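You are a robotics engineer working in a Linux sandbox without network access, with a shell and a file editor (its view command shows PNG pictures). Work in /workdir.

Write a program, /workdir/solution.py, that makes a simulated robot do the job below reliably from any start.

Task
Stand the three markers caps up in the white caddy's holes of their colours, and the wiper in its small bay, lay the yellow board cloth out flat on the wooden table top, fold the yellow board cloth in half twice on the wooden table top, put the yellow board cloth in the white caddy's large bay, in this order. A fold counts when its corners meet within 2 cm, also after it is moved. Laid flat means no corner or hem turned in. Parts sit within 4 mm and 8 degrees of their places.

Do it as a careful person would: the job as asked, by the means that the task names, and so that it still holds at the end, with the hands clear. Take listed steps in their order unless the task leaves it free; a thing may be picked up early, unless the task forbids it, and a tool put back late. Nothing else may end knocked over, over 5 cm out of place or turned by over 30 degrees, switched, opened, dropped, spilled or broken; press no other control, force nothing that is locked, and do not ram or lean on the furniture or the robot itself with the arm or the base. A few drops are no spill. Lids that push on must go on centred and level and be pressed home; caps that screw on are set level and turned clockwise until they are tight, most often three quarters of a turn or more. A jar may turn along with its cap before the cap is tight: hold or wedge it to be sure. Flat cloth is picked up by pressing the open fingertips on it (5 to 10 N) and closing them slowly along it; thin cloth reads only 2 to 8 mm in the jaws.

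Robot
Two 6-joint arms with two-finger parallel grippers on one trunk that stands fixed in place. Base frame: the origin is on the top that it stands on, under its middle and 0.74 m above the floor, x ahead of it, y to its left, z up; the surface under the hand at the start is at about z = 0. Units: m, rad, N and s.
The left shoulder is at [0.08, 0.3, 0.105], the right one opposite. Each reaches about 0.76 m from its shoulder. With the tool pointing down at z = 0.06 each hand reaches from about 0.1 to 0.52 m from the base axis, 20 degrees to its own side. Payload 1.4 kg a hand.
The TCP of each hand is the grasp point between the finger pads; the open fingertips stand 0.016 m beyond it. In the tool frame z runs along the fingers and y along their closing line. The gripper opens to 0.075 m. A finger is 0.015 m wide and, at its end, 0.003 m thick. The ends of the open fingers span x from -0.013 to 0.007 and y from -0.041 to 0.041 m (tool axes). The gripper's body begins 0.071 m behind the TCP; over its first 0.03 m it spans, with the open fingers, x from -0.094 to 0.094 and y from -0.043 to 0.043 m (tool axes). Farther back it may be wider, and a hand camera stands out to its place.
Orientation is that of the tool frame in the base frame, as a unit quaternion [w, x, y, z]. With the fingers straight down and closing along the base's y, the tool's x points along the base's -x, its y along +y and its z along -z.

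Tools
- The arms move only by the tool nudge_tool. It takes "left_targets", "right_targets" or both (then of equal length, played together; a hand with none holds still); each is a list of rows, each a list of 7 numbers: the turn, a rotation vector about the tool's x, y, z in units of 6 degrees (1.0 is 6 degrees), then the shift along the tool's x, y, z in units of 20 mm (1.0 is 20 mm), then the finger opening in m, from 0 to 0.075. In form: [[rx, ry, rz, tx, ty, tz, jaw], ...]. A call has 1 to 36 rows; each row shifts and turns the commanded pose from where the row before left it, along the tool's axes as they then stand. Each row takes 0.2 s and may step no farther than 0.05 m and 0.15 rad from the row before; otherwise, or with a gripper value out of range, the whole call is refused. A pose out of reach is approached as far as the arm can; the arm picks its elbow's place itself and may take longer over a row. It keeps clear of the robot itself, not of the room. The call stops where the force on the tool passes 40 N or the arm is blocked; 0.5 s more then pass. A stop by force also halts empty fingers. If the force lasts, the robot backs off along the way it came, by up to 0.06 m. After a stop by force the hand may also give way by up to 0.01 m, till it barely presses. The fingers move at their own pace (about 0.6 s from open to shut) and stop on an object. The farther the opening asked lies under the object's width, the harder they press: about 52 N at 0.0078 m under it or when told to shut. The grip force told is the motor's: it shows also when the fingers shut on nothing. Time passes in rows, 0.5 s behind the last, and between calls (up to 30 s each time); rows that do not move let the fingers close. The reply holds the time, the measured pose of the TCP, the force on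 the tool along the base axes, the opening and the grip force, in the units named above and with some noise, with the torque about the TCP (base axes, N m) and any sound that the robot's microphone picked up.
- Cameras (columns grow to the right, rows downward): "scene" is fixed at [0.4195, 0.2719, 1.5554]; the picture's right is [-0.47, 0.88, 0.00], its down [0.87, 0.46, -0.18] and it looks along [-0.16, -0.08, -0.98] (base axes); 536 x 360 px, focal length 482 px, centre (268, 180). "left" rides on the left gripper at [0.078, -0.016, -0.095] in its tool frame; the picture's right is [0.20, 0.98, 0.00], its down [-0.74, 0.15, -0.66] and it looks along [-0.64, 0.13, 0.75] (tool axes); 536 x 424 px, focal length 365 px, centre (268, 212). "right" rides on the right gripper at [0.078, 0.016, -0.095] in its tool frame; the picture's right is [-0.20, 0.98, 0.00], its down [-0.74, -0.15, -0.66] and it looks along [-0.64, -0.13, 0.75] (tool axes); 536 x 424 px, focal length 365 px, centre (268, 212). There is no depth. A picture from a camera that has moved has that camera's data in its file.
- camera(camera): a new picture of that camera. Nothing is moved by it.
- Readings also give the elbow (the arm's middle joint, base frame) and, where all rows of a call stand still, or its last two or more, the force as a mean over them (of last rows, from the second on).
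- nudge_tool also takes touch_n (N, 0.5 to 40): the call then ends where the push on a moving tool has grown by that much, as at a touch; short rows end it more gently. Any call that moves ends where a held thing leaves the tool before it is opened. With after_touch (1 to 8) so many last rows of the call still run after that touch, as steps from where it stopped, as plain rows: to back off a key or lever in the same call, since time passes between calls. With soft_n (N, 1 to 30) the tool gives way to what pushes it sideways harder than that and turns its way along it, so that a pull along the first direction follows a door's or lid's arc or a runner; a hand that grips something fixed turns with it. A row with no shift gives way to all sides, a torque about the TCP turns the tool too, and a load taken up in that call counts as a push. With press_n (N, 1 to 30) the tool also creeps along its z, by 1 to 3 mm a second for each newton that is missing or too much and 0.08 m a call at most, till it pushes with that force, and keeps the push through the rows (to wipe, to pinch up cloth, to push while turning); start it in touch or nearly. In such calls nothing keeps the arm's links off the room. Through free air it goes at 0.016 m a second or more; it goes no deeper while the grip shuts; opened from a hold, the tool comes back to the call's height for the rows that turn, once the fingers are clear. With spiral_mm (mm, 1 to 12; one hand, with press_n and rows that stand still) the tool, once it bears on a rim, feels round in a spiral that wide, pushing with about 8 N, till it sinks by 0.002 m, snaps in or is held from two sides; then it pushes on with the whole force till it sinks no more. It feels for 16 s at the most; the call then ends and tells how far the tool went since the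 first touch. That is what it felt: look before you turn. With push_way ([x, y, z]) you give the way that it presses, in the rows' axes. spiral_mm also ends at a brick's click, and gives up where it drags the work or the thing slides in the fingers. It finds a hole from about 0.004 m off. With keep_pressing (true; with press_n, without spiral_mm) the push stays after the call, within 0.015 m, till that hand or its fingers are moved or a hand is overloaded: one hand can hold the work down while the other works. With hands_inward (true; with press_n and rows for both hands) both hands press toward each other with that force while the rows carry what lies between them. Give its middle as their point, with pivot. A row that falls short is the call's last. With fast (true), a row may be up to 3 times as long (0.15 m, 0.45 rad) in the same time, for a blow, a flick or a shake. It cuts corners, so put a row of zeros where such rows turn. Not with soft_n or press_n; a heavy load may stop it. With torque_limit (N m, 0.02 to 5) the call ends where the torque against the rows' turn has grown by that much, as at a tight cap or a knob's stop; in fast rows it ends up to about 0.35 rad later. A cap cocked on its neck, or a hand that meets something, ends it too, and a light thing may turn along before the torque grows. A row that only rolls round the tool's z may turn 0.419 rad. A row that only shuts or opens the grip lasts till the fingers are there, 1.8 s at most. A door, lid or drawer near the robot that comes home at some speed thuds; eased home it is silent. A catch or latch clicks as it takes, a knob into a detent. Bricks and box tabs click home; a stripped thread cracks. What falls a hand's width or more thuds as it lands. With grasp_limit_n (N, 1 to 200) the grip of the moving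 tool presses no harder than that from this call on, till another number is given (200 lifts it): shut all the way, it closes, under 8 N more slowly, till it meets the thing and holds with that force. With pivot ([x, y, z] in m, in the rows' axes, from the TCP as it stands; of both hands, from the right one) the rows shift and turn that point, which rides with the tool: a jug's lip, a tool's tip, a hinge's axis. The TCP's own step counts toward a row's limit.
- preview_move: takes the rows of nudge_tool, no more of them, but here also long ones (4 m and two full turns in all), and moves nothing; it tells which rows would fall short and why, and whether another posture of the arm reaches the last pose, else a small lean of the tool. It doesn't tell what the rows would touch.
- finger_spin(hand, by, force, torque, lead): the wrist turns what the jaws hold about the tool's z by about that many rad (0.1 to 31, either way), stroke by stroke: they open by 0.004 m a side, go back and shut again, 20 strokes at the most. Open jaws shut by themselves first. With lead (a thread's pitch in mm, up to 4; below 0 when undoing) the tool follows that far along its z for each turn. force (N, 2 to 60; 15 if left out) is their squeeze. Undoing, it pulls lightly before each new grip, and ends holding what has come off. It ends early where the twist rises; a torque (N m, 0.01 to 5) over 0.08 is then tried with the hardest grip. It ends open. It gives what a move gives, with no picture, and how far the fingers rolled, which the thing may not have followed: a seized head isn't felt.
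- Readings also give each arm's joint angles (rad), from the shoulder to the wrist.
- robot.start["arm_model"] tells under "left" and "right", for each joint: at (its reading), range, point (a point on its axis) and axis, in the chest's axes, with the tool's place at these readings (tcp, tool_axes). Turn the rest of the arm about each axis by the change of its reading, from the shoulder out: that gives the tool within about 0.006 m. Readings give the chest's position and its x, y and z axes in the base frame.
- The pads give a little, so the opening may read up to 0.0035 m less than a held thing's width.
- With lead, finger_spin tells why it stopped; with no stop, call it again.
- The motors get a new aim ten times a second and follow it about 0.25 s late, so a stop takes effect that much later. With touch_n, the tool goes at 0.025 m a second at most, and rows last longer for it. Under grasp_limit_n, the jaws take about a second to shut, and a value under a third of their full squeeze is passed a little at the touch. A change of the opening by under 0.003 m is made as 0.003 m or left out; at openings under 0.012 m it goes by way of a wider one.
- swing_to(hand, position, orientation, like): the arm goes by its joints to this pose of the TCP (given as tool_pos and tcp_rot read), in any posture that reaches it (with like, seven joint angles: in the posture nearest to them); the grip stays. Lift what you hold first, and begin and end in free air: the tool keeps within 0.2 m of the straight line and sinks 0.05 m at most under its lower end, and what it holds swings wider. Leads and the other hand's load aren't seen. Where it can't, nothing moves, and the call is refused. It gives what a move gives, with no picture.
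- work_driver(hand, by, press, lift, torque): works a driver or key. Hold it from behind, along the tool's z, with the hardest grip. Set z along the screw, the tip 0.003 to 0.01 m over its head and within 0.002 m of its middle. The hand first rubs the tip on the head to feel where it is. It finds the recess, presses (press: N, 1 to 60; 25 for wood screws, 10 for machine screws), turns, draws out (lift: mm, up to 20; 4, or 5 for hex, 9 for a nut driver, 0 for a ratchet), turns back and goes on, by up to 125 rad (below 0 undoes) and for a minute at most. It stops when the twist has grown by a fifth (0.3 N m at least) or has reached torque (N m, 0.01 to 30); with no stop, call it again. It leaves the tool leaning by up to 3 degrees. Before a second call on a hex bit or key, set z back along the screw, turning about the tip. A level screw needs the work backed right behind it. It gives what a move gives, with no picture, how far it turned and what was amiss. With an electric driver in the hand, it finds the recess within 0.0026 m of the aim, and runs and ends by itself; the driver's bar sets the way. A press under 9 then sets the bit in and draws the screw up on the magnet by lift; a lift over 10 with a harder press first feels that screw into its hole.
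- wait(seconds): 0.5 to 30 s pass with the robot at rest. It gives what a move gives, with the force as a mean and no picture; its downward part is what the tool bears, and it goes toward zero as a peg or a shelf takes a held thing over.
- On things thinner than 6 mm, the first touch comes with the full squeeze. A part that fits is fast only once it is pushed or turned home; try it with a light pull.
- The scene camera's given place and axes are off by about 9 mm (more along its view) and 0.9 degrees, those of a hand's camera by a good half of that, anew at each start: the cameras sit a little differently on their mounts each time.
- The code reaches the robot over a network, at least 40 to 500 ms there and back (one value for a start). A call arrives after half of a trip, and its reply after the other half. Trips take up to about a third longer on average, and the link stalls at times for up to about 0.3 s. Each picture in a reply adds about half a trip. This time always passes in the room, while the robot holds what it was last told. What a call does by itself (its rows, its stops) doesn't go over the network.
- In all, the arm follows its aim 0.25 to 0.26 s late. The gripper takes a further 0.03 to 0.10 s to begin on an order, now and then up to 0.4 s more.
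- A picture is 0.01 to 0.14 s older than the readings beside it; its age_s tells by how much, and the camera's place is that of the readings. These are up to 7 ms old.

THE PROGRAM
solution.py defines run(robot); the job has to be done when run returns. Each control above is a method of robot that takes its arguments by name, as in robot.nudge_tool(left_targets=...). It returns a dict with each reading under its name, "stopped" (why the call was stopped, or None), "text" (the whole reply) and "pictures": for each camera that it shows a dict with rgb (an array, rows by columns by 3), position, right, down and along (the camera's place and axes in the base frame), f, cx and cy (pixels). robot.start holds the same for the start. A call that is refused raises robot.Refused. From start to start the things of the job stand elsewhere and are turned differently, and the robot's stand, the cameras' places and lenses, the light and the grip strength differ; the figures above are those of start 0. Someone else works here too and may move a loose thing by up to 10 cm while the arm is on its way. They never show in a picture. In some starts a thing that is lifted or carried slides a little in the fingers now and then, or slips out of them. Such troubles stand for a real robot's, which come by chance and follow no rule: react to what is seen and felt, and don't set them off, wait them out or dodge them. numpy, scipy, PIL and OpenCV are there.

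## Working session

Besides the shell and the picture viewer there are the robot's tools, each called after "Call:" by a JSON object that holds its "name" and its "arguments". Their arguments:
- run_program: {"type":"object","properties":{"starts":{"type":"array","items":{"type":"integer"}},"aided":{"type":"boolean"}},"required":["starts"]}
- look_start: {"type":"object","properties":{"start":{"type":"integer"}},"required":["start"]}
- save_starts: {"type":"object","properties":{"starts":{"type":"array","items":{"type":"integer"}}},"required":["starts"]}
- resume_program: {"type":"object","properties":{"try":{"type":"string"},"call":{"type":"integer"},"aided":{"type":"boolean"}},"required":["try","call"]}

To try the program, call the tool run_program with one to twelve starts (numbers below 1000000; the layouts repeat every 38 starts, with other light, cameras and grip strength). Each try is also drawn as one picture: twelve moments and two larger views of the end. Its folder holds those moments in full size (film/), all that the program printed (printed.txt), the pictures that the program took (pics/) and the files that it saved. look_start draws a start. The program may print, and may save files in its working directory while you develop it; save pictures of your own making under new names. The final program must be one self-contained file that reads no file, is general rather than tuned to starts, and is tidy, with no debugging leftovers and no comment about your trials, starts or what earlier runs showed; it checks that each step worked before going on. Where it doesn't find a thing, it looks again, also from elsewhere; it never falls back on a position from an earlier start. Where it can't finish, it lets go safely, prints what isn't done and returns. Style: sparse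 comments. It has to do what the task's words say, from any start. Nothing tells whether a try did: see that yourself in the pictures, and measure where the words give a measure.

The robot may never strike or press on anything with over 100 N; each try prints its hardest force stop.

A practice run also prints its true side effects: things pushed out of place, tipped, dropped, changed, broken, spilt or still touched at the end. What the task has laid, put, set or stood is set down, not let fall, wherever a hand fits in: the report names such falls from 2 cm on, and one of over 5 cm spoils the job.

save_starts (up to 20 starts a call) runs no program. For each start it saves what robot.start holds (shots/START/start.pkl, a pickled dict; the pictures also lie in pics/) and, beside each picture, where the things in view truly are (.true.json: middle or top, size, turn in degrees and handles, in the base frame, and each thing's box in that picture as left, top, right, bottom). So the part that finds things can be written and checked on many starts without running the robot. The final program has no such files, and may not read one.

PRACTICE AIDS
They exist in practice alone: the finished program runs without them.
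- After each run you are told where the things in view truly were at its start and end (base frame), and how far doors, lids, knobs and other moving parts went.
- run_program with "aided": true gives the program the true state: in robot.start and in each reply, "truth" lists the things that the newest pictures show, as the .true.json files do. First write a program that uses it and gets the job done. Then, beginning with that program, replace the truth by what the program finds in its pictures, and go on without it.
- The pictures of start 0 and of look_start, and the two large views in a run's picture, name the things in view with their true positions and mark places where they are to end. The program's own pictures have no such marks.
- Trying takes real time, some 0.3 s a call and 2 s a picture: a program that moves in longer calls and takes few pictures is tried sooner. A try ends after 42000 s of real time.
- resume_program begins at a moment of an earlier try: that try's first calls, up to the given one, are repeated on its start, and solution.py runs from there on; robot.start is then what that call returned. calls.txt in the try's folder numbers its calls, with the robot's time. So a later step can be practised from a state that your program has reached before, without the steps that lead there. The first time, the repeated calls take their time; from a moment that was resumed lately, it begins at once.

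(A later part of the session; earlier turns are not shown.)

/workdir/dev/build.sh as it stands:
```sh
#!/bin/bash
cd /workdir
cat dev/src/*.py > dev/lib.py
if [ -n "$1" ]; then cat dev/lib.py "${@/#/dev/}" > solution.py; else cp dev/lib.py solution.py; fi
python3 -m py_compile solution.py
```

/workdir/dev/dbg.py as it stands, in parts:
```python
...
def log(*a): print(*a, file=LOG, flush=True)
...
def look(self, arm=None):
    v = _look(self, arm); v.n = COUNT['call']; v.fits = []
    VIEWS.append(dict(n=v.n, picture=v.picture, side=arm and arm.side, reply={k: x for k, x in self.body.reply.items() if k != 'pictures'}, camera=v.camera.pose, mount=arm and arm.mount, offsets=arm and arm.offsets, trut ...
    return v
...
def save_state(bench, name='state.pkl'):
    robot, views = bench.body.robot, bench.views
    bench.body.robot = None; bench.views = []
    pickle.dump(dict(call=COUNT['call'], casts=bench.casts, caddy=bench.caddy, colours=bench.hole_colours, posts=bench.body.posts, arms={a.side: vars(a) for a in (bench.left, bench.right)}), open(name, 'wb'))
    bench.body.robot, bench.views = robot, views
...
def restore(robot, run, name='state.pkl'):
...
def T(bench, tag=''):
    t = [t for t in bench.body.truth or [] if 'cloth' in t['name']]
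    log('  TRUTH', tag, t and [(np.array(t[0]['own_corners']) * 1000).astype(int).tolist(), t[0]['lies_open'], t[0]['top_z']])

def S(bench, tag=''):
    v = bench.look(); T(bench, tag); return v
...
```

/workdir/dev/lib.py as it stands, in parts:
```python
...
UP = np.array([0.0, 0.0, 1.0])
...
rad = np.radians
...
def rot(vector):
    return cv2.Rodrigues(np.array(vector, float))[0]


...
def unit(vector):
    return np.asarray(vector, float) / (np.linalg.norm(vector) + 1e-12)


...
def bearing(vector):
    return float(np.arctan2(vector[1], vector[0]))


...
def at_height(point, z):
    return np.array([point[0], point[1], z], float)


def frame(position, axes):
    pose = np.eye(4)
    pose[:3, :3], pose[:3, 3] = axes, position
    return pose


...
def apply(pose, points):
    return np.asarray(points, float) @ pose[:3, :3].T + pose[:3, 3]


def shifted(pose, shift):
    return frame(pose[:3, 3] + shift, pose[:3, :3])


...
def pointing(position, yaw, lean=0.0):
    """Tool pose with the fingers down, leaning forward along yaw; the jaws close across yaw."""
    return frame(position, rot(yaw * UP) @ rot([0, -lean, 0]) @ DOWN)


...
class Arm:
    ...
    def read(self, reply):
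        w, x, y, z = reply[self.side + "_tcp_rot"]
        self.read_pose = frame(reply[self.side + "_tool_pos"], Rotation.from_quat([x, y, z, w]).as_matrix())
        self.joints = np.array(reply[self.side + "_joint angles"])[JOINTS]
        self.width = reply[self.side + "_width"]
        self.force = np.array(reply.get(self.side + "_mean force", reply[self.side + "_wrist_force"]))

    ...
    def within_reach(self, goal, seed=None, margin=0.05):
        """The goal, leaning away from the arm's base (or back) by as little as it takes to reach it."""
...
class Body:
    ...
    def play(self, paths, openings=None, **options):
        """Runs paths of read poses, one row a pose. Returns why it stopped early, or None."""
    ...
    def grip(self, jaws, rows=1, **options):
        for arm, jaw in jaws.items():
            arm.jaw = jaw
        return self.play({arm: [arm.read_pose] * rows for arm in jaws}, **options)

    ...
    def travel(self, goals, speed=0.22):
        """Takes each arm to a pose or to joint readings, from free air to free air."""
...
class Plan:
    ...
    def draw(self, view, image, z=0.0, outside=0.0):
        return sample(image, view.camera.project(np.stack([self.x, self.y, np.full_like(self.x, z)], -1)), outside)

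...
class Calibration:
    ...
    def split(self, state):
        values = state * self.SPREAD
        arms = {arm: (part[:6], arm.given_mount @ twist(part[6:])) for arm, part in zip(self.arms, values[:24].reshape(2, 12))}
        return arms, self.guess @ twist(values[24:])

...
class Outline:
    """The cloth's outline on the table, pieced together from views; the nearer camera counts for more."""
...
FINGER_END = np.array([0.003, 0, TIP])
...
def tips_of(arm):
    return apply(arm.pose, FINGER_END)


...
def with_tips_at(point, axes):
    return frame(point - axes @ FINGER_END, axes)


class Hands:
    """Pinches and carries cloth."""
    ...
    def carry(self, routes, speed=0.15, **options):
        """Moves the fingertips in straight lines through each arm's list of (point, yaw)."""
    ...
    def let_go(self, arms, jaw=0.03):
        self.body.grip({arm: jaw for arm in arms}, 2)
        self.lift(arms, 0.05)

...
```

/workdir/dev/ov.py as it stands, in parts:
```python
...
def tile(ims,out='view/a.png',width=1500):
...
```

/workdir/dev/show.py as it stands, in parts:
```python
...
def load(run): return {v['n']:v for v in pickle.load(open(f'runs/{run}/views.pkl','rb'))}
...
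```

```bash
cd /workdir; cat dev/src/e_calibration.py dev/src/f_bench.py dev/src/g_parts.py; cat dev/last.sh dev/show.py dev/dryrun.sh dev/dry.py
```

```text
def unpack(pose):
    return np.r_[rotvec(pose[:3, :3]), pose[:3, 3]]


class Calibration:
    """Fits the arms' joint offsets and camera mounts, and the caddy's pose, to views of it and of the open fingers."""

    ARM_SPREAD = [0.03] * 6 + [0.009] * 3 + [0.005] * 3
    SPREAD = np.array(2 * ARM_SPREAD + [0.002, 0.002, 0.3, 0.1, 0.1, 0.002])
    NOISE = np.diag(np.r_[[rad(0.15)] * 3, [0.001] * 3] ** 2)

    def __init__(self, arms, caddy):
        self.arms, self.guess, self.caddy = arms, caddy, caddy
        self.state = np.zeros(len(self.SPREAD))
        self.sightings, self.rings, self.tips = [], [], {}
        self.backdrops = {arm: [] for arm in arms}

    def add_edges(self, view, search=False):
        fit = fit_caddy(view, self.caddy, search)
        if fit.share > 0.62:
            whiten = np.linalg.cholesky(np.linalg.inv(fit.covariance + self.NOISE)).T
            self.sightings.append((view, inverse(view.camera.pose) @ fit.pose, whiten))

    def add_rings(self, view, colours):
        for colour, hole in zip(colours, HOLES):
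            expected = view.camera.project(apply(self.caddy, hole))
            pixels = sorted(map(view.camera.project, find_rings(view, colour)), key=lambda pixel: distance(pixel, expected))
            if pixels and distance(pixels[0], expected) < 130:
                self.rings.append((view, hole, pixels[0]))

    def add_fingers(self, view):
        """Only the fingers stay dark in all pictures."""
        self.backdrops[view.arm].append(view.grey.max(2))
        brightness = np.float32(np.percentile(self.backdrops[view.arm], 80, axis=0))
        for sign in (-1, 1):
            point = finger_points(FINGERTIP, view.width, sign)
            pixel = find_fingertip(brightness, Camera(view.arm.given_mount, view.picture).project(point))
            if pixel is not None:
                self.tips[view.arm, sign] = view, point, pixel

    def split(self, state):
        values = state * self.SPREAD
        arms = {arm: (part[:6], arm.given_mount @ twist(part[6:])) for arm, part in zip(self.arms, values[:24].reshape(2, 12))}
        return arms, self.guess @ twist(values[24:])

    def misses(self, state):
        arms, caddy = self.split(state)
        eyes = {view: inverse(caddy) @ view.arm.correction(view.joints, arms[view.arm][0]) @ view.read_pose @ arms[view.arm][1]
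                for view in {entry[0] for entry in self.sightings + self.rings}}
        edges = [whiten @ unpack(seen @ eyes[view]) for view, seen, whiten in self.sightings]
        rings = [(Camera(eyes[view], view.picture).project(hole) - pixel) / 2 for view, hole, pixel in self.rings]
        tips = [Camera(arms[view.arm][1], view.picture).project(point) - pixel for view, point, pixel in self.tips.values()]
        return np.concatenate([*edges, *rings, *tips, state])

    def solve(self):
        """Updates the arms and returns each view's misfit, in units of its noise."""
        result = least_squares(self.misses, self.state, loss="soft_l1", f_scale=2.0, ftol=1e-3, max_nfev=20)
        self.state = result.x
        arms, self.caddy = self.split(self.state)
        for arm in self.arms:
            arm.offsets, arm.mount = arms[arm]
        return np.sqrt(np.mean(result.fun[:6 * len(self.sightings)].reshape(-1, 6) ** 2, 1))


# Joint readings from which each hand's camera sees the caddy; the first joint counts from the caddy's bearing.
CADDY_POSTURES = {
    "left": [[0.73, -0.28, 2.33, 0.67, 2.73, -1.47], [0.47, 0.12, 1.74, 1.36, 2.15, -0.2], [-0.19, 0.3, 1.36, 1.33, 1.48, -1.36],
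             [-0.17, 0.5, 1.17, 1.39, 1.71, 0.68], [-0.88, 0.28, 1.67, 1.16, 0.63, 0.23], [-0.83, -0.28, 1.95, 0.83, 1.03, 1.76]],
    "right": [[-0.06, 0.61, 0.97, 0.6, 2.06, -1.83], [-0.27, 0.55, 1.16, 0.51, 1.42, -1.84], [-0.25, 0.5, 1.45, -0.07, 1.54, -1.91],
              [-0.34, 0.85, 1.15, -0.04, 0.47, 1.53]]}
PARK = {"left": rad(45), "right": rad(5)}


class Bench:
    """Finds the things on the table."""

    def __init__(self, robot):
        self.body = Body(robot)
        self.left, self.right = self.body.left, self.body.right
        self.casts, self.views = {}, []
        self.caddy, self.hole_colours = None, None

    def look(self, arm=None):
        name = "scene" if arm is None else arm.side
        picture = self.body.call("camera", camera=name)["pictures"][name]
        if name not in self.casts:
            self.casts[name] = colour_cast([View(picture, arm)])
        view = View(picture, arm, self.casts[name])
        self.views = [view] + self.views[:9]
        return view

    def look_over(self, arm, point, yaw=None):
        out = at_height(point, 0) - arm.base
        yaw = bearing(out) if yaw is None else yaw
        self.body.travel({arm: arm.within_reach(pointing(at_height(point, 0.125) - 0.04 * heading(yaw), yaw))})
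        return self.look(arm)

    def sweep(self, arm, near=None):
        """Views of all the table that the arm reaches, from the fixed camera and from the hand."""
        side = np.sign(arm.base[1])
        places = [arm.base + reach * heading(side * rad(angle))
                  for reach, angles in ((0.34, (-50, -15, 20, 55, 85)), (0.2, (70, 10, -50))) for angle in angles]
        if near is not None:
            places.sort(key=lambda place: distance(place, near))
        for place in places:
            yield self.look_over(arm, place)
            yield self.look()

    def search(self, name, spot, near=None):
        """What spot finds in the newest views or, failing that, in new ones."""
        for view in chain(list(self.views), self.sweep(self.left, near)):
            found = spot(view)
            if found is not None:
                return found
        raise Failed(f"the {name} was not found")

    def park(self, *arms):
        for arm in arms:
            arm.jaw = JAW_OPEN
        self.body.travel({arm: pointing(arm.base + 0.2 * heading(PARK[arm.side]) + 0.14 * UP, PARK[arm.side], 0.2) for arm in arms})

    def survey(self):
        """Finds the caddy and calibrates both arms on it."""
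        for _ in range(3):
            self.park(self.right)
            self.views = []
            first = self.look_over(self.left, self.left.base + 0.3 * heading(rad(-35)))
            self.look()
            rough, self.hole_colours = self.search("caddy", rough_caddy)
            calibration = Calibration([self.left, self.right], rough)
            views = self.circle_caddy(calibration, first)
            views += self.circle_caddy(calibration, self.look_over(self.right, self.right.base + 0.42 * heading(rad(65))))
            self.park(self.right)
            calibration.solve()
            calibration.sightings, calibration.rings = [], []
            for view in views:
                calibration.add_edges(view)
            if np.sum(calibration.solve() < 2.5) >= len(views) - 1:
                self.caddy = calibration.caddy
                return
        raise Failed("the caddy could not be measured")

    def circle_caddy(self, calibration, first):
        arm, views = first.arm, []
        calibration.add_fingers(first)
        calibration.solve()
        for posture in CADDY_POSTURES[arm.side]:
            self.body.travel({arm: posture + np.eye(6)[0] * bearing(calibration.caddy[:3, 3] - arm.base) * arm.axes[0, 2]})
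            views.append(self.look(arm))
            calibration.add_fingers(views[-1])
            calibration.add_rings(views[-1], self.hole_colours)
            calibration.solve()
            calibration.add_edges(views[-1], search=len(views) < 3)
        return views

    def caddy_in(self, view, share=0.7):
        """The caddy's pose as this view sees it, or None."""
        fit = fit_caddy(view, self.caddy)
        if fit.share < share:
            fit = fit_caddy(view, caddy_at_rings(view, self.caddy, self.hole_colours), search=True)
        if fit.share < share or fit.count < 60:
            return None
        if distance(fit.pose[:3, 3], self.caddy[:3, 3]) > 0.008:
            self.caddy = flat_frame(*fit.pose[:2, 3], bearing(fit.pose[:3, 0]))
        return fit.pose


MARKER_GRIP, MARKER_LEAN, WIPER_LEAN = 0.097, rad(20), rad(14)
SIDEWAYS = np.array([-0.7, 0.5, 1.5, 1.0, 0.4, 1.3])


def marker_grasp(marker, height=0.0):
    return pointing(at_height(apply(marker, [MARKER_GRIP, 0, 0]), 0.0185 + height), bearing(-marker[:3, 0]), MARKER_LEAN)


def upright(foot, held, yaw):
    """The tool pose, pointing along yaw, that stands the held marker on this spot."""
    axes = pointing(foot, yaw + np.pi, MARKER_LEAN - np.pi / 2)[:3, :3]
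    tilt = np.cross(axes @ held[:3, 0], UP)
    axes = rot(unit(tilt) * np.arcsin(np.linalg.norm(tilt))) @ axes
    return frame(foot - axes @ held[:3, 3], axes)


def wiper_grasp(wiper, height=0.0):
    return pointing(at_height(apply(wiper, [-0.01, 0, 0]), 0.03 + height), bearing(wiper[:3, 0]), WIPER_LEAN)


class Parts:
    """Puts the markers and the wiper into the caddy with the left hand."""

    def __init__(self, bench):
        self.bench, self.body, self.arm = bench, bench.body, bench.left

    def lower(self, goal, force=6):
        """Goes to the goal unless something is in the way; tells how far above it the tool stopped."""
        self.body.go(self.arm, goal, speed=0.04, touch_n=force)
        return self.arm.position[2] - goal[2, 3]

    def release(self, jaw):
        self.body.grip({self.arm: jaw})
        self.arm.load = np.zeros((0, 3))

    def pick_marker(self, colour):
        """Returns the marker's pose in the hand, or None."""
        bench, arm = self.bench, self.arm
        marker = bench.search(f"{colour} marker", lambda view: rough_marker(view, colour, bench.caddy))
        arm.jaw = JAW_OPEN
        view = bench.look_over(arm, apply(marker, [MARKER_LENGTH / 2, 0, 0]))
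        marker = rough_marker(view, colour, bench.caddy)
        if marker is None:
            return None
        marker = fit_marker([(view, view.camera)], colour, marker, ON_TABLE).pose
        arm.jaw = 0.036
        self.body.go(arm, marker_grasp(marker, 0.07), marker_grasp(marker, 0.028))
        view = bench.look(arm)
        fit = fit_marker([(view, view.camera)], colour, marker, [0.002, 0.02, 0.1, 0.01, 0.01, 0.002])
        if fit.share < 0.6:
            return None
        marker = fit.pose
        self.body.settle(arm, marker_grasp(marker, 0.02), 0.002, 2)
        if self.lower(marker_grasp(marker)) > 0.005:
            return None
        self.body.grip({arm: 0.0})
        if abs(arm.width - 0.018) > 0.004:
            self.release(0.036)
            return None
        held = inverse(arm.pose) @ marker
        axis = unit(held[:3, 0] * [1, 0, 1])
        arm.load = held[None, :3, 3]
        return frame(held[:3, 3] * [1, 0, 1], np.c_[axis, [0, 1, 0], np.cross(axis, [0, 1, 0])])

    def hole_approach(self, hole, held):
        """The way to point, and the joint readings over the hole, that leave the wrist the most room."""
        arm, options = self.arm, []
        square = bearing(self.bench.caddy[:3, 0])
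        seed = SIDEWAYS + np.eye(6)[0] * bearing(hole - arm.base) * arm.axes[0, 2]
        for turn in rad(np.arange(-24, 49, 4)):
            ends = [arm.solve(upright(at_height(hole, z), held, square + turn), seed) for z in (0.11, 0.0, BLOCK_TOP + 0.025)]
            if all(joints is not None for joints in ends):
                room = min(np.minimum(ends - arm.limits[:, 0], arm.limits[:, 1] - ends).min(), 0.4)
                options.append((room - 0.4 * abs(turn), square + turn, ends[-1]))
        if not options:
            raise Failed("a hole is out of reach")
        return max(options, key=lambda option: option[0])[1:]

    def insert_marker(self, colour, held):
        bench, arm = self.bench, self.arm
        hole = HOLES[bench.hole_colours.index(colour)]
        yaw, joints = self.hole_approach(apply(bench.caddy, hole), held)
        self.body.travel({arm: joints})
        for _ in range(8):
            view = bench.look(arm)
            fit, caddy = held_marker(view, colour, held), bench.caddy_in(view)
            if arm.width < 0.012 or caddy is None:
                return False
            held, mouth = fit.pose, apply(caddy, hole)
            arm.load = held[None, :3, 3]
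            goal = upright(mouth + UP * 0.007, held, yaw)
            if self.body.miss(arm, goal) > 0.0017 or abs(arm.position[2] - goal[2, 3]) > 0.005:
                self.body.settle(arm, goal)
            elif self.lower(shifted(goal, -UP * (BLOCK_TOP + 0.005)), 5) > 0.012:
                self.body.go(arm, shifted(goal, UP * 0.008), speed=0.06)
            else:
                self.release(0.046)
                self.body.posts.append(at_height(mouth, MARKER_LENGTH + BAY_FLOOR))
                self.body.go(arm, shifted(arm.pose, UP * 0.07))
                return True
        return False

    def stand_marker(self, colour):
        for _ in range(5):
            held = self.pick_marker(colour)
            if held is not None and self.insert_marker(colour, held):
                return
            self.bench.views = self.bench.views[:1]
        raise Failed(f"the {colour} marker could not be stood in its hole")

    def pick_wiper(self):
        bench, arm = self.bench, self.arm
        wiper = bench.search("wiper", rough_wiper)
        arm.jaw = JAW_OPEN
        out = bearing(wiper[:3, 3] - arm.base)
        view = bench.look_over(arm, wiper[:3, 3], out + wrap(bearing(wiper[:3, 0]) - out, np.pi))
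        wiper = rough_wiper(view)
        if wiper is None:
            return None
        wiper = fit_wiper([(view, view.camera)], wiper, ON_TABLE).pose
        wiper = flat_frame(*wiper[:2, 3], out + wrap(bearing(wiper[:3, 0]) - out, np.pi))
        arm.jaw = 0.057
        self.body.go(arm, wiper_grasp(wiper, 0.03))
        view = bench.look(arm)
        fit = fit_wiper([(view, view.camera)], wiper, ON_TABLE, 12)
        if fit.share < 0.6:
            return None
        wiper = fit.pose
        self.body.settle(arm, wiper_grasp(wiper, 0.022), 0.002, 2)
        if self.lower(wiper_grasp(wiper)) > 0.005:
            return None
        self.body.grip({arm: 0.0})
        if abs(arm.width - 0.04) > 0.005:
            self.release(0.057)
            return None
        held = inverse(arm.pose) @ wiper
        arm.load = apply(held, [[-WIPER_HALF[0], 0, 0], [WIPER_HALF[0], 0, 0]])
        return frame(held[:3, 3] * [1, 0, 1], pointing(UP, 0, WIPER_LEAN)[:3, :3].T)

    def seat_wiper(self, held):
        bench, arm = self.bench, self.arm
        out = bearing(apply(bench.caddy, SMALL_BAY) - arm.base) - bearing(bench.caddy[:3, 0])
        seat = flat_frame(*SMALL_BAY[:2], np.sign(wrap(out)) * np.pi / 2, BAY_FLOOR)

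        def over(caddy, height, aside=0.0):
            return caddy @ shifted(seat, [aside, 0, height]) @ inverse(held)

        self.body.travel({arm: arm.within_reach(over(bench.caddy, 0.045, 0.05))})
        self.body.go(arm, over(bench.caddy, 0.032, 0.006), speed=0.1)
        for _ in range(8):
            view = bench.look(arm)
            fit = fit_wiper([(view, view.tool_camera)], held, [0.01, 0.08, 0.01, 0.008, 0.002, 0.004], 12)
            caddy = bench.caddy_in(view, 0.5)
            if arm.width < 0.03 or caddy is None:
                return False
            held = fit.pose
            goal = over(caddy, 0.017)
            if self.body.miss(arm, goal) > 0.0013 or abs(arm.position[2] - goal[2, 3]) > 0.005:
                self.body.settle(arm, goal)
            elif self.lower(over(caddy, -0.003)) > 0.008:
                self.body.go(arm, shifted(goal, UP * 0.008), speed=0.06)
            else:
                self.release(arm.width + 0.009)
                self.body.go(arm, shifted(arm.pose, UP * 0.03), arm.within_reach(shifted(arm.pose, UP * 0.04 + 0.05 * caddy[:3, 0])))
                return True
        return False

    def stow_wiper(self):
        for _ in range(5):
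            held = self.pick_wiper()
            if held is not None and self.seat_wiper(held):
                return
            self.bench.views = self.bench.views[:1]
        raise Failed("the wiper could not be put in its bay")
#!/bin/bash
# last.sh scale [n..] : log of the newest run and its pictures
cd /workdir; date; R=$(ls runs | tail -1); echo $R; grep -v camera runs/$R/log.txt | cut -c1-170
S=$1; shift; python3 dev/show.py $R $S ${@:-$(grep camera runs/$R/log.txt | cut -d' ' -f1)}
# usage: show.py run scale n1 n2 ...   (call numbers of pictures; overlays the last fit of each model)
import sys,pickle; sys.path.insert(0,'dev'); import lib; from lib import *; from ov import tile
def load(run): return {v['n']:v for v in pickle.load(open(f'runs/{run}/views.pkl','rb'))}
def mkview(run,v,arms={}):
    if v['side'] is None: return View(v['picture'],None,v['cast'])
    A=Arm(v['side'],pickle.load(open(f'runs/{run}/start.pkl','rb'))); A.read(v['reply']); A.offsets=v['offsets']; A.mount=v['mount']
    return View(v['picture'],A,v['cast'])
def draw(v,scale,fits=None):
    rgb=v['picture']['rgb']; g=min(2.0,200/np.percentile(rgb,98))
    im=cv2.resize(np.clip(rgb*g,0,255).astype(np.uint8),None,fx=scale,fy=scale,interpolation=cv2.INTER_CUBIC if scale>1 else cv2.INTER_AREA)
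    for name,cp,pose,share in {f[0]:f for f in (v['fits'] if fits is None else fits)}.values():
        cam=Camera(cp,v['picture'])
        for p in cam.project(apply(pose,getattr(lib,name)(apply(inverse(pose),cam.position))[0])):
            cv2.circle(im,tuple(np.round((p+0.5)*scale-0.5).astype(int).tolist()),1,(255,0,255),-1)
    cv2.putText(im,str(v['n']),(4,16),0,0.5,(255,255,255),1); return im
if __name__=='__main__':
    V=load(sys.argv[1]); tile([draw(V[int(n)],float(sys.argv[2])) for n in sys.argv[3:]],width=1620)
def top(run, ns, box=(0.05,0.55,-0.1,0.55), scale=2, z=0.002):
    V=load(run); vs=[mkview(run,V[n]) for n in ns]; o=Outline(vs,z); tot=0; W=1e-9
    for v in vs:
        e=v.camera.position; w=(TABLE.draw(v,v.clear,z)>0.99)/((TABLE.x-e[0])**2+(TABLE.y-e[1])**2+e[2]**2)**4
        tot=tot+w[...,None]*TABLE.draw(v,v.picture['rgb'],z); W=W+w
    im=cv2.resize(np.clip(tot/W[...,None]*1.2,0,255).astype(np.uint8),None,fx=scale,fy=scale)
    for p,s in zip(TABLE.to_cells(o.points),o.seen): cv2.circle(im,tuple(np.round((p+.5)*scale-.5).astype(int).tolist()),0,(0,255,0) if s else (255,0,0),-1)
    a,b=(TABLE.to_cells([[box[0],box[2]],[box[1],box[3]]])*scale).astype(int)
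    return np.ascontiguousarray(im[a[1]:b[1],a[0]:b[0]].transpose(1,0,2)[::-1,::-1]),o
#!/bin/bash
# dryrun.sh exp.py : kinematics only
cd /workdir; python3 - "$1" <<'PY'
import sys; sys.path.insert(0,'/workdir/dev')
from dry import *
guarded=lambda f:f; log=print; S=T=save_state=lambda *a,**k:None; desc=lambda c:c
exec(open('/workdir/dev/'+sys.argv[1]).read())
b=bench0(); b.look=lambda *a:None
Hands.find_tip=lambda s,arm,way,near: Corner(near,-heading(bearing(way)+.8),-heading(bearing(way)-.8))
if 'dry_start' in globals(): dry_start(b)
go(b)
PY
# kinematic dry run helpers
import sys,pickle; sys.path.insert(0,'dev'); from lib import *
np.set_printoptions(linewidth=200, suppress=True, precision=3)
class Fake:
    def __init__(s): s.start=pickle.load(open('/workdir/runs/011_start3/start.pkl','rb'))
def bench0():
    b=Bench(Fake()); body=b.body
    def play(paths, openings=None, **o):
        for a,path in paths.items():
            for P in path:
                q=a.solve(P,a.joints,margin=-0.05)
                if q is None: print('   no IK',a.side,P[:3,3]); continue
                a.joints=q
            a.read_pose=a.forward(a.joints)
        print('  rows',len(path),{a.side:(tips_of(a),np.degrees(a.joints).round(0)) for a in paths})
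    body.play=play
    return b
```

```bash
cd /workdir; grep -v camera runs/025_start3/log.txt | cut -c1-190; grep -v camera runs/026_start3/log.txt | cut -c1-190; grep camera runs/026_start3/log.txt | tr '\n' ' '; python3 - <<'E'
import pickle
V=pickle.load(open('runs/026_start3/views.pkl','rb'))
print([t for t in V[-2]['truth'] if 'cloth' in t['name']])
E
python3 dev/show.py 026_start3 1 $(grep 'camera left' runs/026_start3/log.txt | cut -d' ' -f1)
```

```text
1 t400.1 {'seconds': 0.5}  
185 t405.3 l22 [172.4 256.2  93.7] w28.5 f2 roll2.4 r22 [146.6   9.4  73.5] w28.1 f1 roll-2.0   left hand out of reach, approached as far as the arm can: row 21 (row 21: the arm would meet t
186 t407.7 l7 [175.3 254.5  15.6] w28.6 f8 roll2.2 r7 [146.3   3.9  16.8] w28.1 f6 roll-2.0   
187 t409.2 l3 [175.2 254.4  15.6] w28.5 f7 roll2.2 r3 [146.2   4.   16.8] w28.1 f6 roll-2.0 {'press_n': 6}  
188 t416.1 l5 [178.6 254.5  15.4] w7.8 f8 roll2.9 r5 [148.1   3.4  17.1] w1.9 f7 roll-2.7 {'press_n': 6}  
189 t417.6 l3 [176.4 256.   52.8] w1.7 f-1 roll-1.1 r3 [147.9   1.5  47.8] w1.9 f-2 roll0.1   
  TRUTH scooped [[[450, 244, 1], [413, -45, 7], [143, -15, 44], [175, 266, 39]], 0.96, 0.051]
193 t422.3 l9 [374.  229.2  84.8] w1.7 f-1 roll-0.2 r9 [341.9 -23.9  86. ] w1.9 f1 roll0.2   
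  TRUTH mid [[[450, 244, 1], [413, -45, 6], [336, -38, 86], [371, 243, 73]], 0.56, 0.087]
target (array([449, 239]), 'in', -144, 'angle', 91)
target (array([415, -45]), 'in', 128, 'angle', 93)
197 t426.6 l6 [428.8 227.4  30.9] w1.7 f-0 roll0.1 r6 [397.8 -27.5  29.1] w1.9 f0 roll0.1   
  TRUTH landed [[[452, 244, 1], [413, -45, 7], [394, -41, 30], [427, 243, 19]], 0.52, 0.031]
201 t430.2 l2 [431.  227.5  31.3] w39.7 f0 roll0.3 r2 [397.9 -27.6  29.2] w39.9 f-0 roll0.1   
202 t431.7 l3 [430.8 228.2  77.5] w39.7 f-2 roll-0.7 r3 [397.9 -25.8  72.7] w39.9 f-2 roll-1.3   
205 t438.4 l22 [200.6 441.6 140. ] w74.7 f-0 roll-0.2 r22 [ 257.2 -283.7  143. ] w74.9 f1 roll0.0   
  TRUTH fold1 [[[452, 244, 1], [414, -46, 5], [413, -43, 5], [430, 241, 10]], 0.52, 0.015]
1 t440.5 {'seconds': 0.5}  
208 t444.5 l15 [353.9  -8.2 127.5] w74.7 f0 roll0.0   
(array([411, -49]), 'in', 128, 'angle', 94)
210 t448.1 l9 [355.7 -36.7  54.8] w32.2 f-1 roll-1.0   
211 t449.9 l4 [357.8 -36.8  16.2] w32.3 f4 roll2.2   
212 t451.4 l3 [358.1 -36.1  15.6] w32.2 f5 roll2.2 {'press_n': 6}  
213 t463.5 l6 [357.4 -38.3  19.5] w6.5 f8 roll0.5 {'press_n': 6}  
214 t465.7 l3 [358.3 -36.9  37.2] w2.4 f-0 roll0.2   
  TRUTH scooped [[[444, 231, 1], [412, -51, 20], [404, -53, 30], [428, 212, 10]], 0.48, 0.037]
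217 t469.9 l9 [382.6 163.   98.1] w2.4 f2 roll0.2   
  TRUTH mid [[[444, 231, 1], [434, 158, 86], [430, 158, 89], [428, 212, 10]], 0.28, 0.129]
target (array([442, 223]), 'in', -143, 'angle', 90)
220 t473.4 l6 [388.4 214.7  34.8] w2.4 f0 roll0.0   
  TRUTH landed [[[444, 232, 1], [440, 227, 21], [436, 231, 30], [430, 215, 10]], 0.25, 0.062]
223 t476.4 l2 [387.3 215.1  32.5] w44.9 f0 roll-0.3   
224 t478.0 l3 [387.2 215.9  78.1] w44.9 f-1 roll-0.1   
  TRUTH fold2 [[[444, 232, 1], [440, 232, 7], [427, 267, 1], [430, 214, 9]], 0.28, 0.029]
227 t481.1 l4 [374.4 193.2 126.9] w74.9 f-2 roll0.0   
209 camera left 215 camera left 216 camera scene 218 camera scene 219 camera left 221 camera left 222 camera scene 225 camera left 226 camera scene 228 camera left [{'name': 'yellow board cloth', 'centre': [0.368, 0.175, 0.007], 'corners': [[0.427, 0.267, 0.001], [0.312, 0.258, 0.017], [0.29, 0.117, 0.011], [0.435, 0.091, 0.012]], 'top_z': 0.029, 'own_corners': [[0.444, 0.232, 0.001], [0.44, 0.232, 0.007], [0.427, 0.267, 0.001], [0.43, 0.214, 0.009]], 'lies_open': 0.28}]
```

View /workdir/view/a.png

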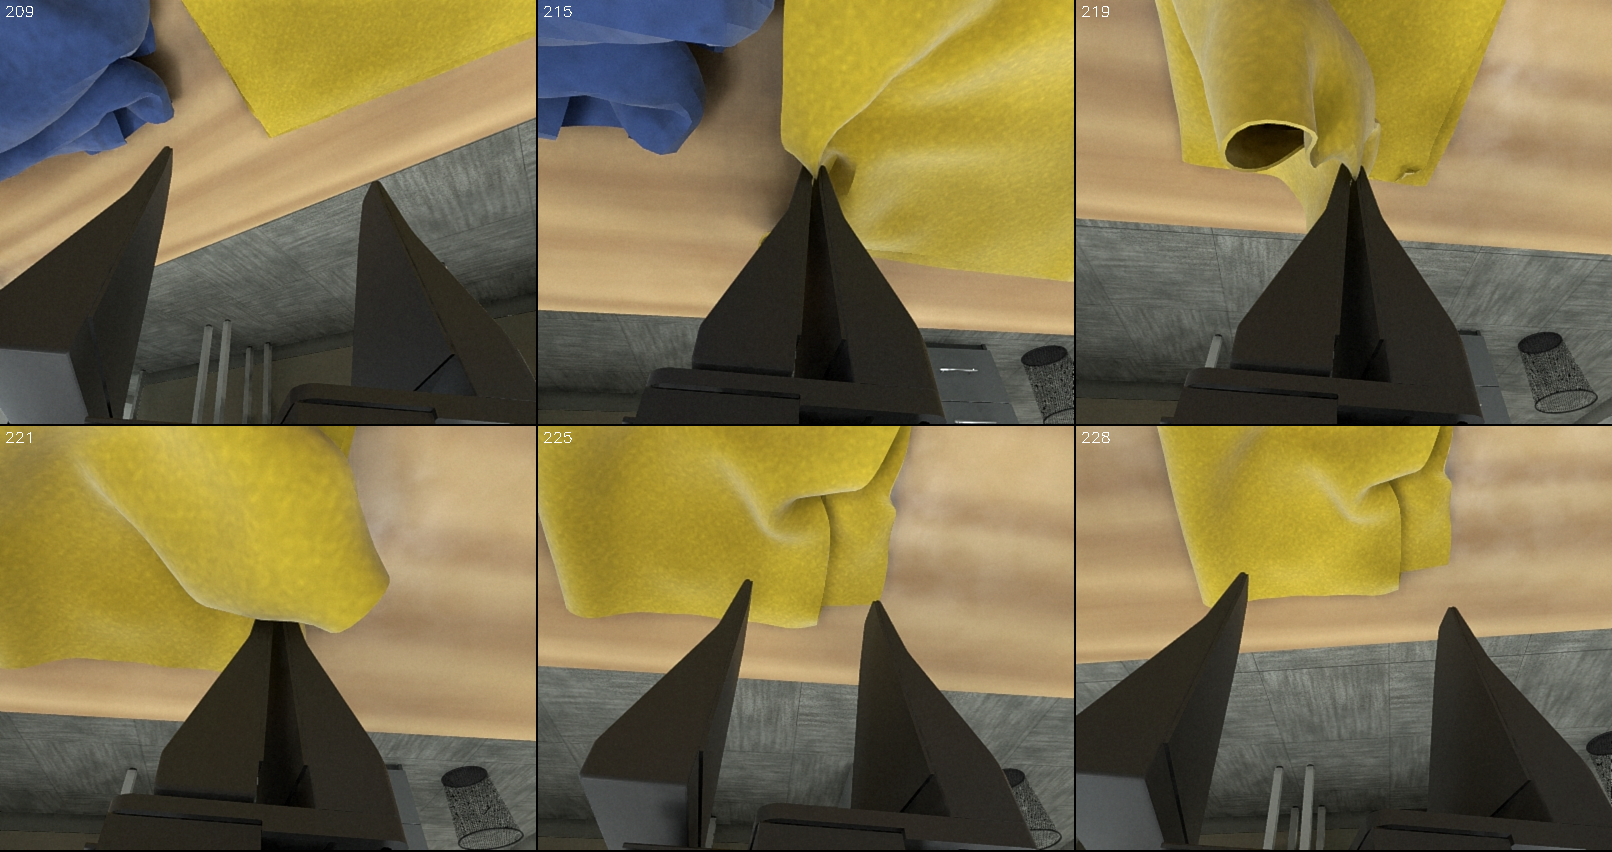

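```bash
cd /workdir; cat >> dev/dbg.py <<'E'
def variant():
    import fcntl
    with open('/workdir/dev/queue.txt', 'r+') as f:
        fcntl.flock(f, fcntl.LOCK_EX); lines = f.read().splitlines(); f.seek(0); f.truncate(); f.write('\n'.join(lines[1:]))
    log('VARIANT', lines[0], time.strftime('%H:%M:%S')); return eval('dict(%s)' % lines[0])
E
cat > dev/exp_c9.py <<'E'
P = lambda *a: np.array(a, float)
def scoop2(H, arm, edge, inward, yaw, depth, gap, tilt, force, follow, steps):
    body, bench = H.body, H.bench
    def pose_at(edge):
        middle = at_height(edge + inward * (depth - gap) / 2, 0)
        return with_tips_at(middle, rot(np.cross(inward, UP) * rad(tilt)) @ pointing(middle, yaw)[:3, :3])
    pose = pose_at(edge); arm.jaw = depth + gap
    body.travel({arm: arm.within_reach(shifted(pose, 0.03 * UP))})
    o = Outline([bench.look(arm)])
    rel = o.points[o.seen] - edge; near = rel[(np.abs(rel @ np.cross(UP, inward)) < 0.03) & (np.abs(rel @ inward) < 0.02)]
    if len(near): log('edge off', len(near), np.median(near @ inward)); edge = edge + inward * np.median(near @ inward)
    pose = pose_at(edge)
    body.go(arm, shifted(pose, 0.01 * UP), shifted(pose, -0.003 * UP), speed=0.07)
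    body.grip({arm: arm.jaw}, 2, press_n=force); bench.look(arm)
    log('tips off', (tips_of(arm) - apply(pose, FINGER_END)) @ inward)
    roll = np.arcsin(arm.pose[2, 1]) - np.arcsin(pose[2, 1])
    base = arm.read_pose @ frame(FINGER_END, rot([roll, 0, 0])) @ frame(-FINGER_END, np.eye(3))
    shares = np.r_[np.arange(1, steps + 1) / steps, 1]
    body.play({arm: [shifted(base, inward * s * follow * (depth + gap) / 2) for s in shares]}, 1 - shares, press_n=force)
    log(body.reply['text'][:420].replace('\n', ' | '))
    log('tips off', (tips_of(arm) - apply(pose, FINGER_END)) @ inward); bench.look(arm); T(bench, 'closed')
    H.carry({arm: [(tips_of(arm) + 0.04 * UP + 0.02 * inward, yaw)]})
def go(bench):
    body = bench.body; L, R = bench.left, bench.right; H = Hands(bench); v = variant()
    K0, K1 = P(0.411, -0.049, 0), P(0.449, 0.239, 0)
    way = unit(K1 - K0); side = np.cross(UP, way); yaw = bearing(way) - np.pi / 2; IN = v.pop('IN', 0.06)
    scoop2(H, L, K0 + IN * side, way, yaw, **v); bench.look(L); S(bench, 'scooped')
    at = lambda s, z: (at_height(K0 + (K1 - K0) * s + IN * side, z), yaw)
    H.carry({L: [at(0.28, 0.08), at(0.5, 0.105), at(0.72, 0.08)] + [(at_height(K1 + IN * side - way * b, z), yaw) for b, z in ((0.025, 0.04), (0.012, 0.012))]}, 0.13)
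    S(bench, 'landed')
    H.let_go([L], 0.04); bench.look(L); S(bench, 'fold2')
    save_state(bench); log(time.strftime('%H:%M:%S'))
@guarded
def run(robot):
    go(restore(robot, '025_start3'))
E
cat > dev/queue.txt <<'E'
depth=.016,gap=.005,tilt=2,force=5,follow=1,steps=5
depth=.024,gap=.005,tilt=2,force=5,follow=1,steps=7
depth=.011,gap=.004,tilt=2,force=5,follow=0.6,steps=3
E
dev/build.sh dbg.py exp_c9.py
```

```text
(no output)
```

Call:
{"name": "resume_program", "arguments": {"try": "025_start3", "call": 206, "aided": true}}

```text
start 3: the program ran to its end; ended at 464 s after 17 calls; force stops 0; side effects: none; picture: runs/027_start3/film.png
truly, at the start (base frame, m): red board marker middle [0.311, 0.286, 0.01], turned 88.0 degrees; green board marker middle [0.401, 0.379, 0.01], turned 79.0 degrees; blue board marker middle [0.386, 0.459, 0.01], turned 90.0 degrees; orange board wiper middle [0.406, 0.526, 0.015], turned -180.0 degrees; yellow board cloth middle [0.189, 0.436, 0.018], its own corners [[0.189, 0.353, 0.001], [0.083, 0.466, 0.002], [0.147, 0.486, 0.019], [0.291, 0.414, 0.001]], 29% lying open; wooden table top top [0.151, 0.035, 0.0], turned 90.0 degrees; white caddy's large bay top [0.36, 0.665, 0.005], turned 90.0 degrees; white caddy middle [0.303, 0.665, 0.025], turned 90.0 degrees; blue t-shirt middle [0.267, -0.162, 0.025], its own corners (two of the hem, then the upper outer ends) [[0.353, -0.161, 0.002], [0.269, -0.129, 0.014], [0.29, -0.261, 0.001], [0.283, -0.088, 0.001]], the middle of its top edge [0.201, -0.249, 0.003], 19% lying open; folded blue t-shirt middle [0.315, -0.532, 0.031], turned 91.0 degrees; folded blue t-shirt middle [0.307, -0.537, 0.01], turned 89.0 degrees
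truly, at the end (base frame, m): red board marker middle [0.173, 0.606, 0.072], turned 4.0 degrees; green board marker middle [0.173, 0.664, 0.072], turned -3.0 degrees; blue board marker middle [0.172, 0.727, 0.072], turned 3.0 degrees; orange board wiper middle [0.228, 0.666, 0.02], turned -90.0 degrees; yellow board cloth middle [0.378, 0.159, 0.006], its own corners [[0.451, 0.241, 0.001], [0.466, 0.049, 0.001], [0.444, 0.248, 0.008], [0.428, 0.237, 0.005]], 34% lying open; wooden table top top [0.151, 0.035, 0.0], turned 90.0 degrees; white caddy's large bay top [0.36, 0.665, 0.005], turned 90.0 degrees; blue t-shirt middle [0.267, -0.162, 0.025], its own corners (two of the hem, then the upper outer ends) [[0.353, -0.161, 0.002], [0.269, -0.129, 0.014], [0.29, -0.261, 0.001], [0.283, -0.088, 0.001]], the middle of its top edge [0.201, -0.249, 0.003], 19% lying open; folded blue t-shirt middle [0.315, -0.532, 0.031], turned 91.0 degrees; folded blue t-shirt middle [0.307, -0.537, 0.01], turned 89.0 degrees
```

Call:
{"name": "resume_program", "arguments": {"try": "025_start3", "call": 206, "aided": true}}

```text
start 3: the program ran to its end; ended at 465 s after 17 calls; force stops 0; side effects: none; picture: runs/028_start3/film.png
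truly, at the start (base frame, m): red board marker middle [0.311, 0.286, 0.01], turned 88.0 degrees; green board marker middle [0.401, 0.379, 0.01], turned 79.0 degrees; blue board marker middle [0.386, 0.459, 0.01], turned 90.0 degrees; orange board wiper middle [0.406, 0.526, 0.015], turned -180.0 degrees; yellow board cloth middle [0.189, 0.436, 0.018], its own corners [[0.189, 0.353, 0.001], [0.083, 0.466, 0.002], [0.147, 0.486, 0.019], [0.291, 0.414, 0.001]], 29% lying open; wooden table top top [0.151, 0.035, 0.0], turned 90.0 degrees; white caddy's large bay top [0.36, 0.665, 0.005], turned 90.0 degrees; white caddy middle [0.303, 0.665, 0.025], turned 90.0 degrees; blue t-shirt middle [0.267, -0.162, 0.025], its own corners (two of the hem, then the upper outer ends) [[0.353, -0.161, 0.002], [0.269, -0.129, 0.014], [0.29, -0.261, 0.001], [0.283, -0.088, 0.001]], the middle of its top edge [0.201, -0.249, 0.003], 19% lying open; folded blue t-shirt middle [0.315, -0.532, 0.031], turned 91.0 degrees; folded blue t-shirt middle [0.307, -0.537, 0.01], turned 89.0 degrees
truly, at the end (base frame, m): red board marker middle [0.173, 0.606, 0.072], turned 4.0 degrees; green board marker middle [0.173, 0.664, 0.072], turned -3.0 degrees; blue board marker middle [0.172, 0.727, 0.072], turned 3.0 degrees; orange board wiper middle [0.228, 0.666, 0.02], turned -90.0 degrees; yellow board cloth middle [0.377, 0.159, 0.007], its own corners [[0.447, 0.235, 0.001], [0.474, 0.062, 0.001], [0.435, 0.271, 0.004], [0.434, 0.227, 0.011]], 35% lying open; white caddy's large bay top [0.36, 0.665, 0.005], turned 90.0 degrees; blue t-shirt middle [0.267, -0.162, 0.025], its own corners (two of the hem, then the upper outer ends) [[0.353, -0.161, 0.002], [0.269, -0.129, 0.014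], [0.29, -0.261, 0.001], [0.283, -0.088, 0.001]], the middle of its top edge [0.201, -0.249, 0.003], 19% lying open; folded blue t-shirt middle [0.315, -0.532, 0.031], turned 91.0 degrees; folded blue t-shirt middle [0.307, -0.537, 0.01], turned 89.0 degrees
```

Call:
{"name": "resume_program", "arguments": {"try": "025_start3", "call": 206, "aided": true}}

```text
start 3: the program ran to its end; ended at 464 s after 17 calls; force stops 0; side effects: none; picture: runs/029_start3/film.png
truly, at the start (base frame, m): red board marker middle [0.311, 0.286, 0.01], turned 88.0 degrees; green board marker middle [0.401, 0.379, 0.01], turned 79.0 degrees; blue board marker middle [0.386, 0.459, 0.01], turned 90.0 degrees; orange board wiper middle [0.406, 0.526, 0.015], turned -180.0 degrees; yellow board cloth middle [0.189, 0.436, 0.018], its own corners [[0.189, 0.353, 0.001], [0.083, 0.466, 0.002], [0.147, 0.486, 0.019], [0.291, 0.414, 0.001]], 29% lying open; wooden table top top [0.151, 0.035, 0.0], turned 90.0 degrees; white caddy's large bay top [0.36, 0.665, 0.005], turned 90.0 degrees; white caddy middle [0.303, 0.665, 0.025], turned 90.0 degrees; blue t-shirt middle [0.267, -0.162, 0.025], its own corners (two of the hem, then the upper outer ends) [[0.353, -0.161, 0.002], [0.269, -0.129, 0.014], [0.29, -0.261, 0.001], [0.283, -0.088, 0.001]], the middle of its top edge [0.201, -0.249, 0.003], 19% lying open; folded blue t-shirt middle [0.315, -0.532, 0.031], turned 91.0 degrees; folded blue t-shirt middle [0.307, -0.537, 0.01], turned 89.0 degrees
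truly, at the end (base frame, m): red board marker middle [0.173, 0.606, 0.072], turned 4.0 degrees; green board marker middle [0.173, 0.664, 0.072], turned -3.0 degrees; blue board marker middle [0.172, 0.727, 0.072], turned 3.0 degrees; orange board wiper middle [0.228, 0.666, 0.02], turned -90.0 degrees; yellow board cloth middle [0.362, 0.11, 0.002], its own corners [[0.452, 0.244, 0.001], [0.413, -0.044, 0.005], [0.413, -0.041, 0.005], [0.43, 0.241, 0.01]], 52% lying open; wooden table top top [0.151, 0.035, 0.0], turned 90.0 degrees; white caddy's large bay top [0.36, 0.665, 0.005], turned 90.0 degrees; blue t-shirt middle [0.267, -0.162, 0.025], its own corners (two of the hem, then the upper outer ends) [[0.353, -0.161, 0.002], [0.269, -0.129, 0.014], [0.29, -0.261, 0.001], [0.283, -0.088, 0.001]], the middle of its top edge [0.201, -0.249, 0.003], 19% lying open; folded blue t-shirt middle [0.315, -0.532, 0.031], turned 91.0 degrees; folded blue t-shirt middle [0.307, -0.537, 0.01], turned 89.0 degrees
```

```bash
cd /workdir; for R in $(ls runs | tail -3); do echo $R; grep -v camera runs/$R/log.txt | cut -c1-460; done
```

```text
027_start3
1 t440.5 {'seconds': 0.5}  
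VARIANT depth=.016,gap=.005,tilt=2,force=5,follow=1,steps=5 14:41:46
208 t444.9 l17 [361.1 -35.8  54.9] w20.7 f2 roll-1.5   
edge off 25 -0.002100040791179442
210 t447.7 l5 [353.7 -37.4  16.6] w20.7 f6 roll2.3   
211 t449.0 l2 [353.8 -37.2  16.7] w20.7 f5 roll2.2 {'press_n': 5}  
tips off 0.001462283808925604
213 t451.8 l6 [354.8 -33.2  16.4] w2.0 f6 roll1.1 {'press_n': 5}  
clock: 451.8 | left_tool_pos: [0.3582, -0.0244, 0.0199] | left_tcp_rot: [-0.008, 0.062, 0.998, 0.005] | left_wrist_force: [3.1, -3.3, 6.2] | left_torque: [0.03, -0.01, 0.02] | left_width: 0.002 | left_grasp_force: 11.7 | left_joint angles: [0.766, 0.904, 0.0, 0.941, 1.314, 1.567, 0.642] | left_elbow: [0.224, 0.142, 0.268] | right_tool_pos: [0.2593, -0.2794, 0.1466] | right_tcp_rot: [0.113, -0.045, 0.993, 0.01] | right_wrist_force: [0.6, -
tips off 0.005146719443949022
  TRUTH closed [[[451, 241, 1], [413, -49, 7], [407, -36, 27], [429, 237, 10]], 0.52, 0.027]
215 t454.0 l3 [357.5  -7.6  36.9] w2.0 f-2 roll1.6   
  TRUTH scooped [[[451, 241, 1], [413, -47, 6], [410, -9, 43], [429, 237, 10]], 0.51, 0.043]
218 t458.8 l13 [393.7 234.2  36.3] w2.0 f1 roll0.4   
  TRUTH landed [[[451, 241, 1], [464, 48, 1], [441, 233, 48], [429, 237, 10]], 0.33, 0.048]
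220 t461.0 l2 [393.5 234.3  35.9] w40.0 f1 roll0.4   
221 t462.5 l3 [393.3 235.   77.4] w40.0 f-2 roll-0.2   
  TRUTH fold2 [[[451, 241, 1], [466, 49, 1], [444, 248, 8], [428, 237, 5]], 0.34, 0.032]
14:44:15
028_start3
1 t440.5 {'seconds': 0.5}  
VARIANT depth=.024,gap=.005,tilt=2,force=5,follow=1,steps=7 14:44:58
208 t445.0 l17 [359.7 -32.   51.8] w29.2 f-2 roll1.7   
edge off 21 -0.002179889457037253
210 t447.6 l4 [355.9 -33.4  16.9] w29.2 f5 roll2.0   
211 t448.9 l2 [356.  -33.3  16.8] w29.2 f6 roll2.0 {'press_n': 5}  
tips off 0.001620684509010717
213 t452.1 l8 [358.8 -29.7  16.4] w2.0 f6 roll0.1 {'press_n': 5}  
clock: 452.1 | left_tool_pos: [0.3621, -0.0208, 0.0198] | left_tcp_rot: [-0.001, 0.064, 0.998, -0.004] | left_wrist_force: [0.7, -2.1, 5.6] | left_torque: [0.06, -0.01, -0.04] | left_width: 0.002 | left_grasp_force: 36.3 | left_joint angles: [0.754, 0.878, 0.0, 0.988, 1.274, 1.564, 0.627] | left_elbow: [0.2231, 0.1469, 0.2739] | right_tool_pos: [0.2593, -0.2794, 0.1466] | right_tcp_rot: [0.113, -0.045, 0.993, 0.01] | right_wrist_force: [1
tips off 0.005013894937714332
  TRUTH closed [[[447, 235, 1], [407, -51, 6], [406, -48, 13], [428, 223, 10]], 0.49, 0.016]
215 t454.4 l3 [359.2  -2.   36.8] w2.0 f0 roll2.0   
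  TRUTH scooped [[[447, 235, 1], [412, -50, 6], [405, -24, 25], [428, 223, 10]], 0.49, 0.034]
218 t459.3 l13 [393.5 235.   38.4] w2.0 f-0 roll0.5   
  TRUTH landed [[[447, 235, 1], [474, 61, 1], [442, 255, 27], [435, 227, 11]], 0.33, 0.038]
220 t461.5 l2 [393.3 235.   38.3] w40.0 f1 roll0.3   
221 t463.1 l3 [392.9 235.3  80. ] w40.0 f-1 roll0.1   
  TRUTH fold2 [[[447, 235, 1], [474, 62, 1], [435, 271, 4], [434, 227, 11]], 0.35, 0.034]
14:47:19
029_start3
1 t440.5 {'seconds': 0.5}  
VARIANT depth=.011,gap=.004,tilt=2,force=5,follow=0.6,steps=3 14:47:56
208 t445.1 l17 [360.5 -38.   53.5] w14.7 f-1 roll-1.3   
edge off 25 -0.002361662179028716
210 t447.6 l4 [354.2 -39.3  17.4] w14.7 f3 roll2.0   
211 t448.9 l2 [353.9 -39.3  16.5] w14.7 f5 roll2.1 {'press_n': 5}  
tips off 0.0016094577611057163
213 t451.4 l4 [355.2 -38.9  16.8] w1.2 f5 roll1.2 {'press_n': 5}  
clock: 451.4 | left_tool_pos: [0.3587, -0.03, 0.0203] | left_tcp_rot: [-0.004, 0.065, 0.998, 0.006] | left_wrist_force: [2.2, -1.5, 5.2] | left_torque: [0.02, 0.01, 0.01] | left_width: 0.0012 | left_grasp_force: 1.6 | left_joint angles: [0.777, 0.923, 0.0, 0.902, 1.328, 1.573, 0.648] | left_elbow: [0.224, 0.138, 0.264] | right_tool_pos: [0.2593, -0.2794, 0.1466] | right_tcp_rot: [0.113, -0.045, 0.993, 0.01] | right_wrist_force: [0.6, -0.1
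tips off 0.0018790617901180235
  TRUTH closed [[[452, 244, 1], [414, -46, 5], [413, -43, 6], [430, 241, 10]], 0.52, 0.015]
215 t453.5 l3 [356.5 -15.1  36.3] w1.0 f-1 roll1.9   
  TRUTH scooped [[[452, 244, 1], [413, -44, 5], [413, -41, 5], [430, 241, 10]], 0.52, 0.015]
218 t458.6 l14 [393.3 232.2  35.2] w1.0 f1 roll-0.3   
  TRUTH landed [[[452, 244, 1], [413, -44, 5], [413, -41, 5], [430, 241, 10]], 0.52, 0.015]
220 t460.8 l2 [393.3 233.   35.2] w40.0 f1 roll-0.6   
221 t462.4 l3 [392.9 234.   76.5] w40.0 f-2 roll-0.1   
  TRUTH fold2 [[[452, 244, 1], [413, -44, 5], [413, -41, 5], [430, 241, 10]], 0.52, 0.015]
14:48:56
```

```bash
cd /workdir; cat > dev/multi.py <<'E'
# multi.py scale crop run:n,n,n run:n,n ...  (crop = x0,y0,x1,y1 or -)
import sys; sys.path.insert(0,'dev'); from show import *; import glob
s=float(sys.argv[1]); ims=[]
for a in sys.argv[3:]:
    r,ns=a.split(':'); r=glob.glob(f'runs/{r}*')[0][5:]; V=load(r)
    for n in ns.split(','):
        im=draw(V[int(n)],s,[])
        if sys.argv[2]!='-':
            x0,y0,x1,y1=[int(float(c)*s) for c in sys.argv[2].split(',')]; im=im[y0:y1,x0:x1].copy()
        cv2.putText(im,r[:3]+':'+n,(4,32),0,0.5,(255,255,255),1); ims.append(im)
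tile(ims,width=1620)
E
python3 dev/multi.py 2 170,90,370,250 027:209,212,214,216 028:209,212,214,216 029:209,212,214,216
```

```text
(no output)
```

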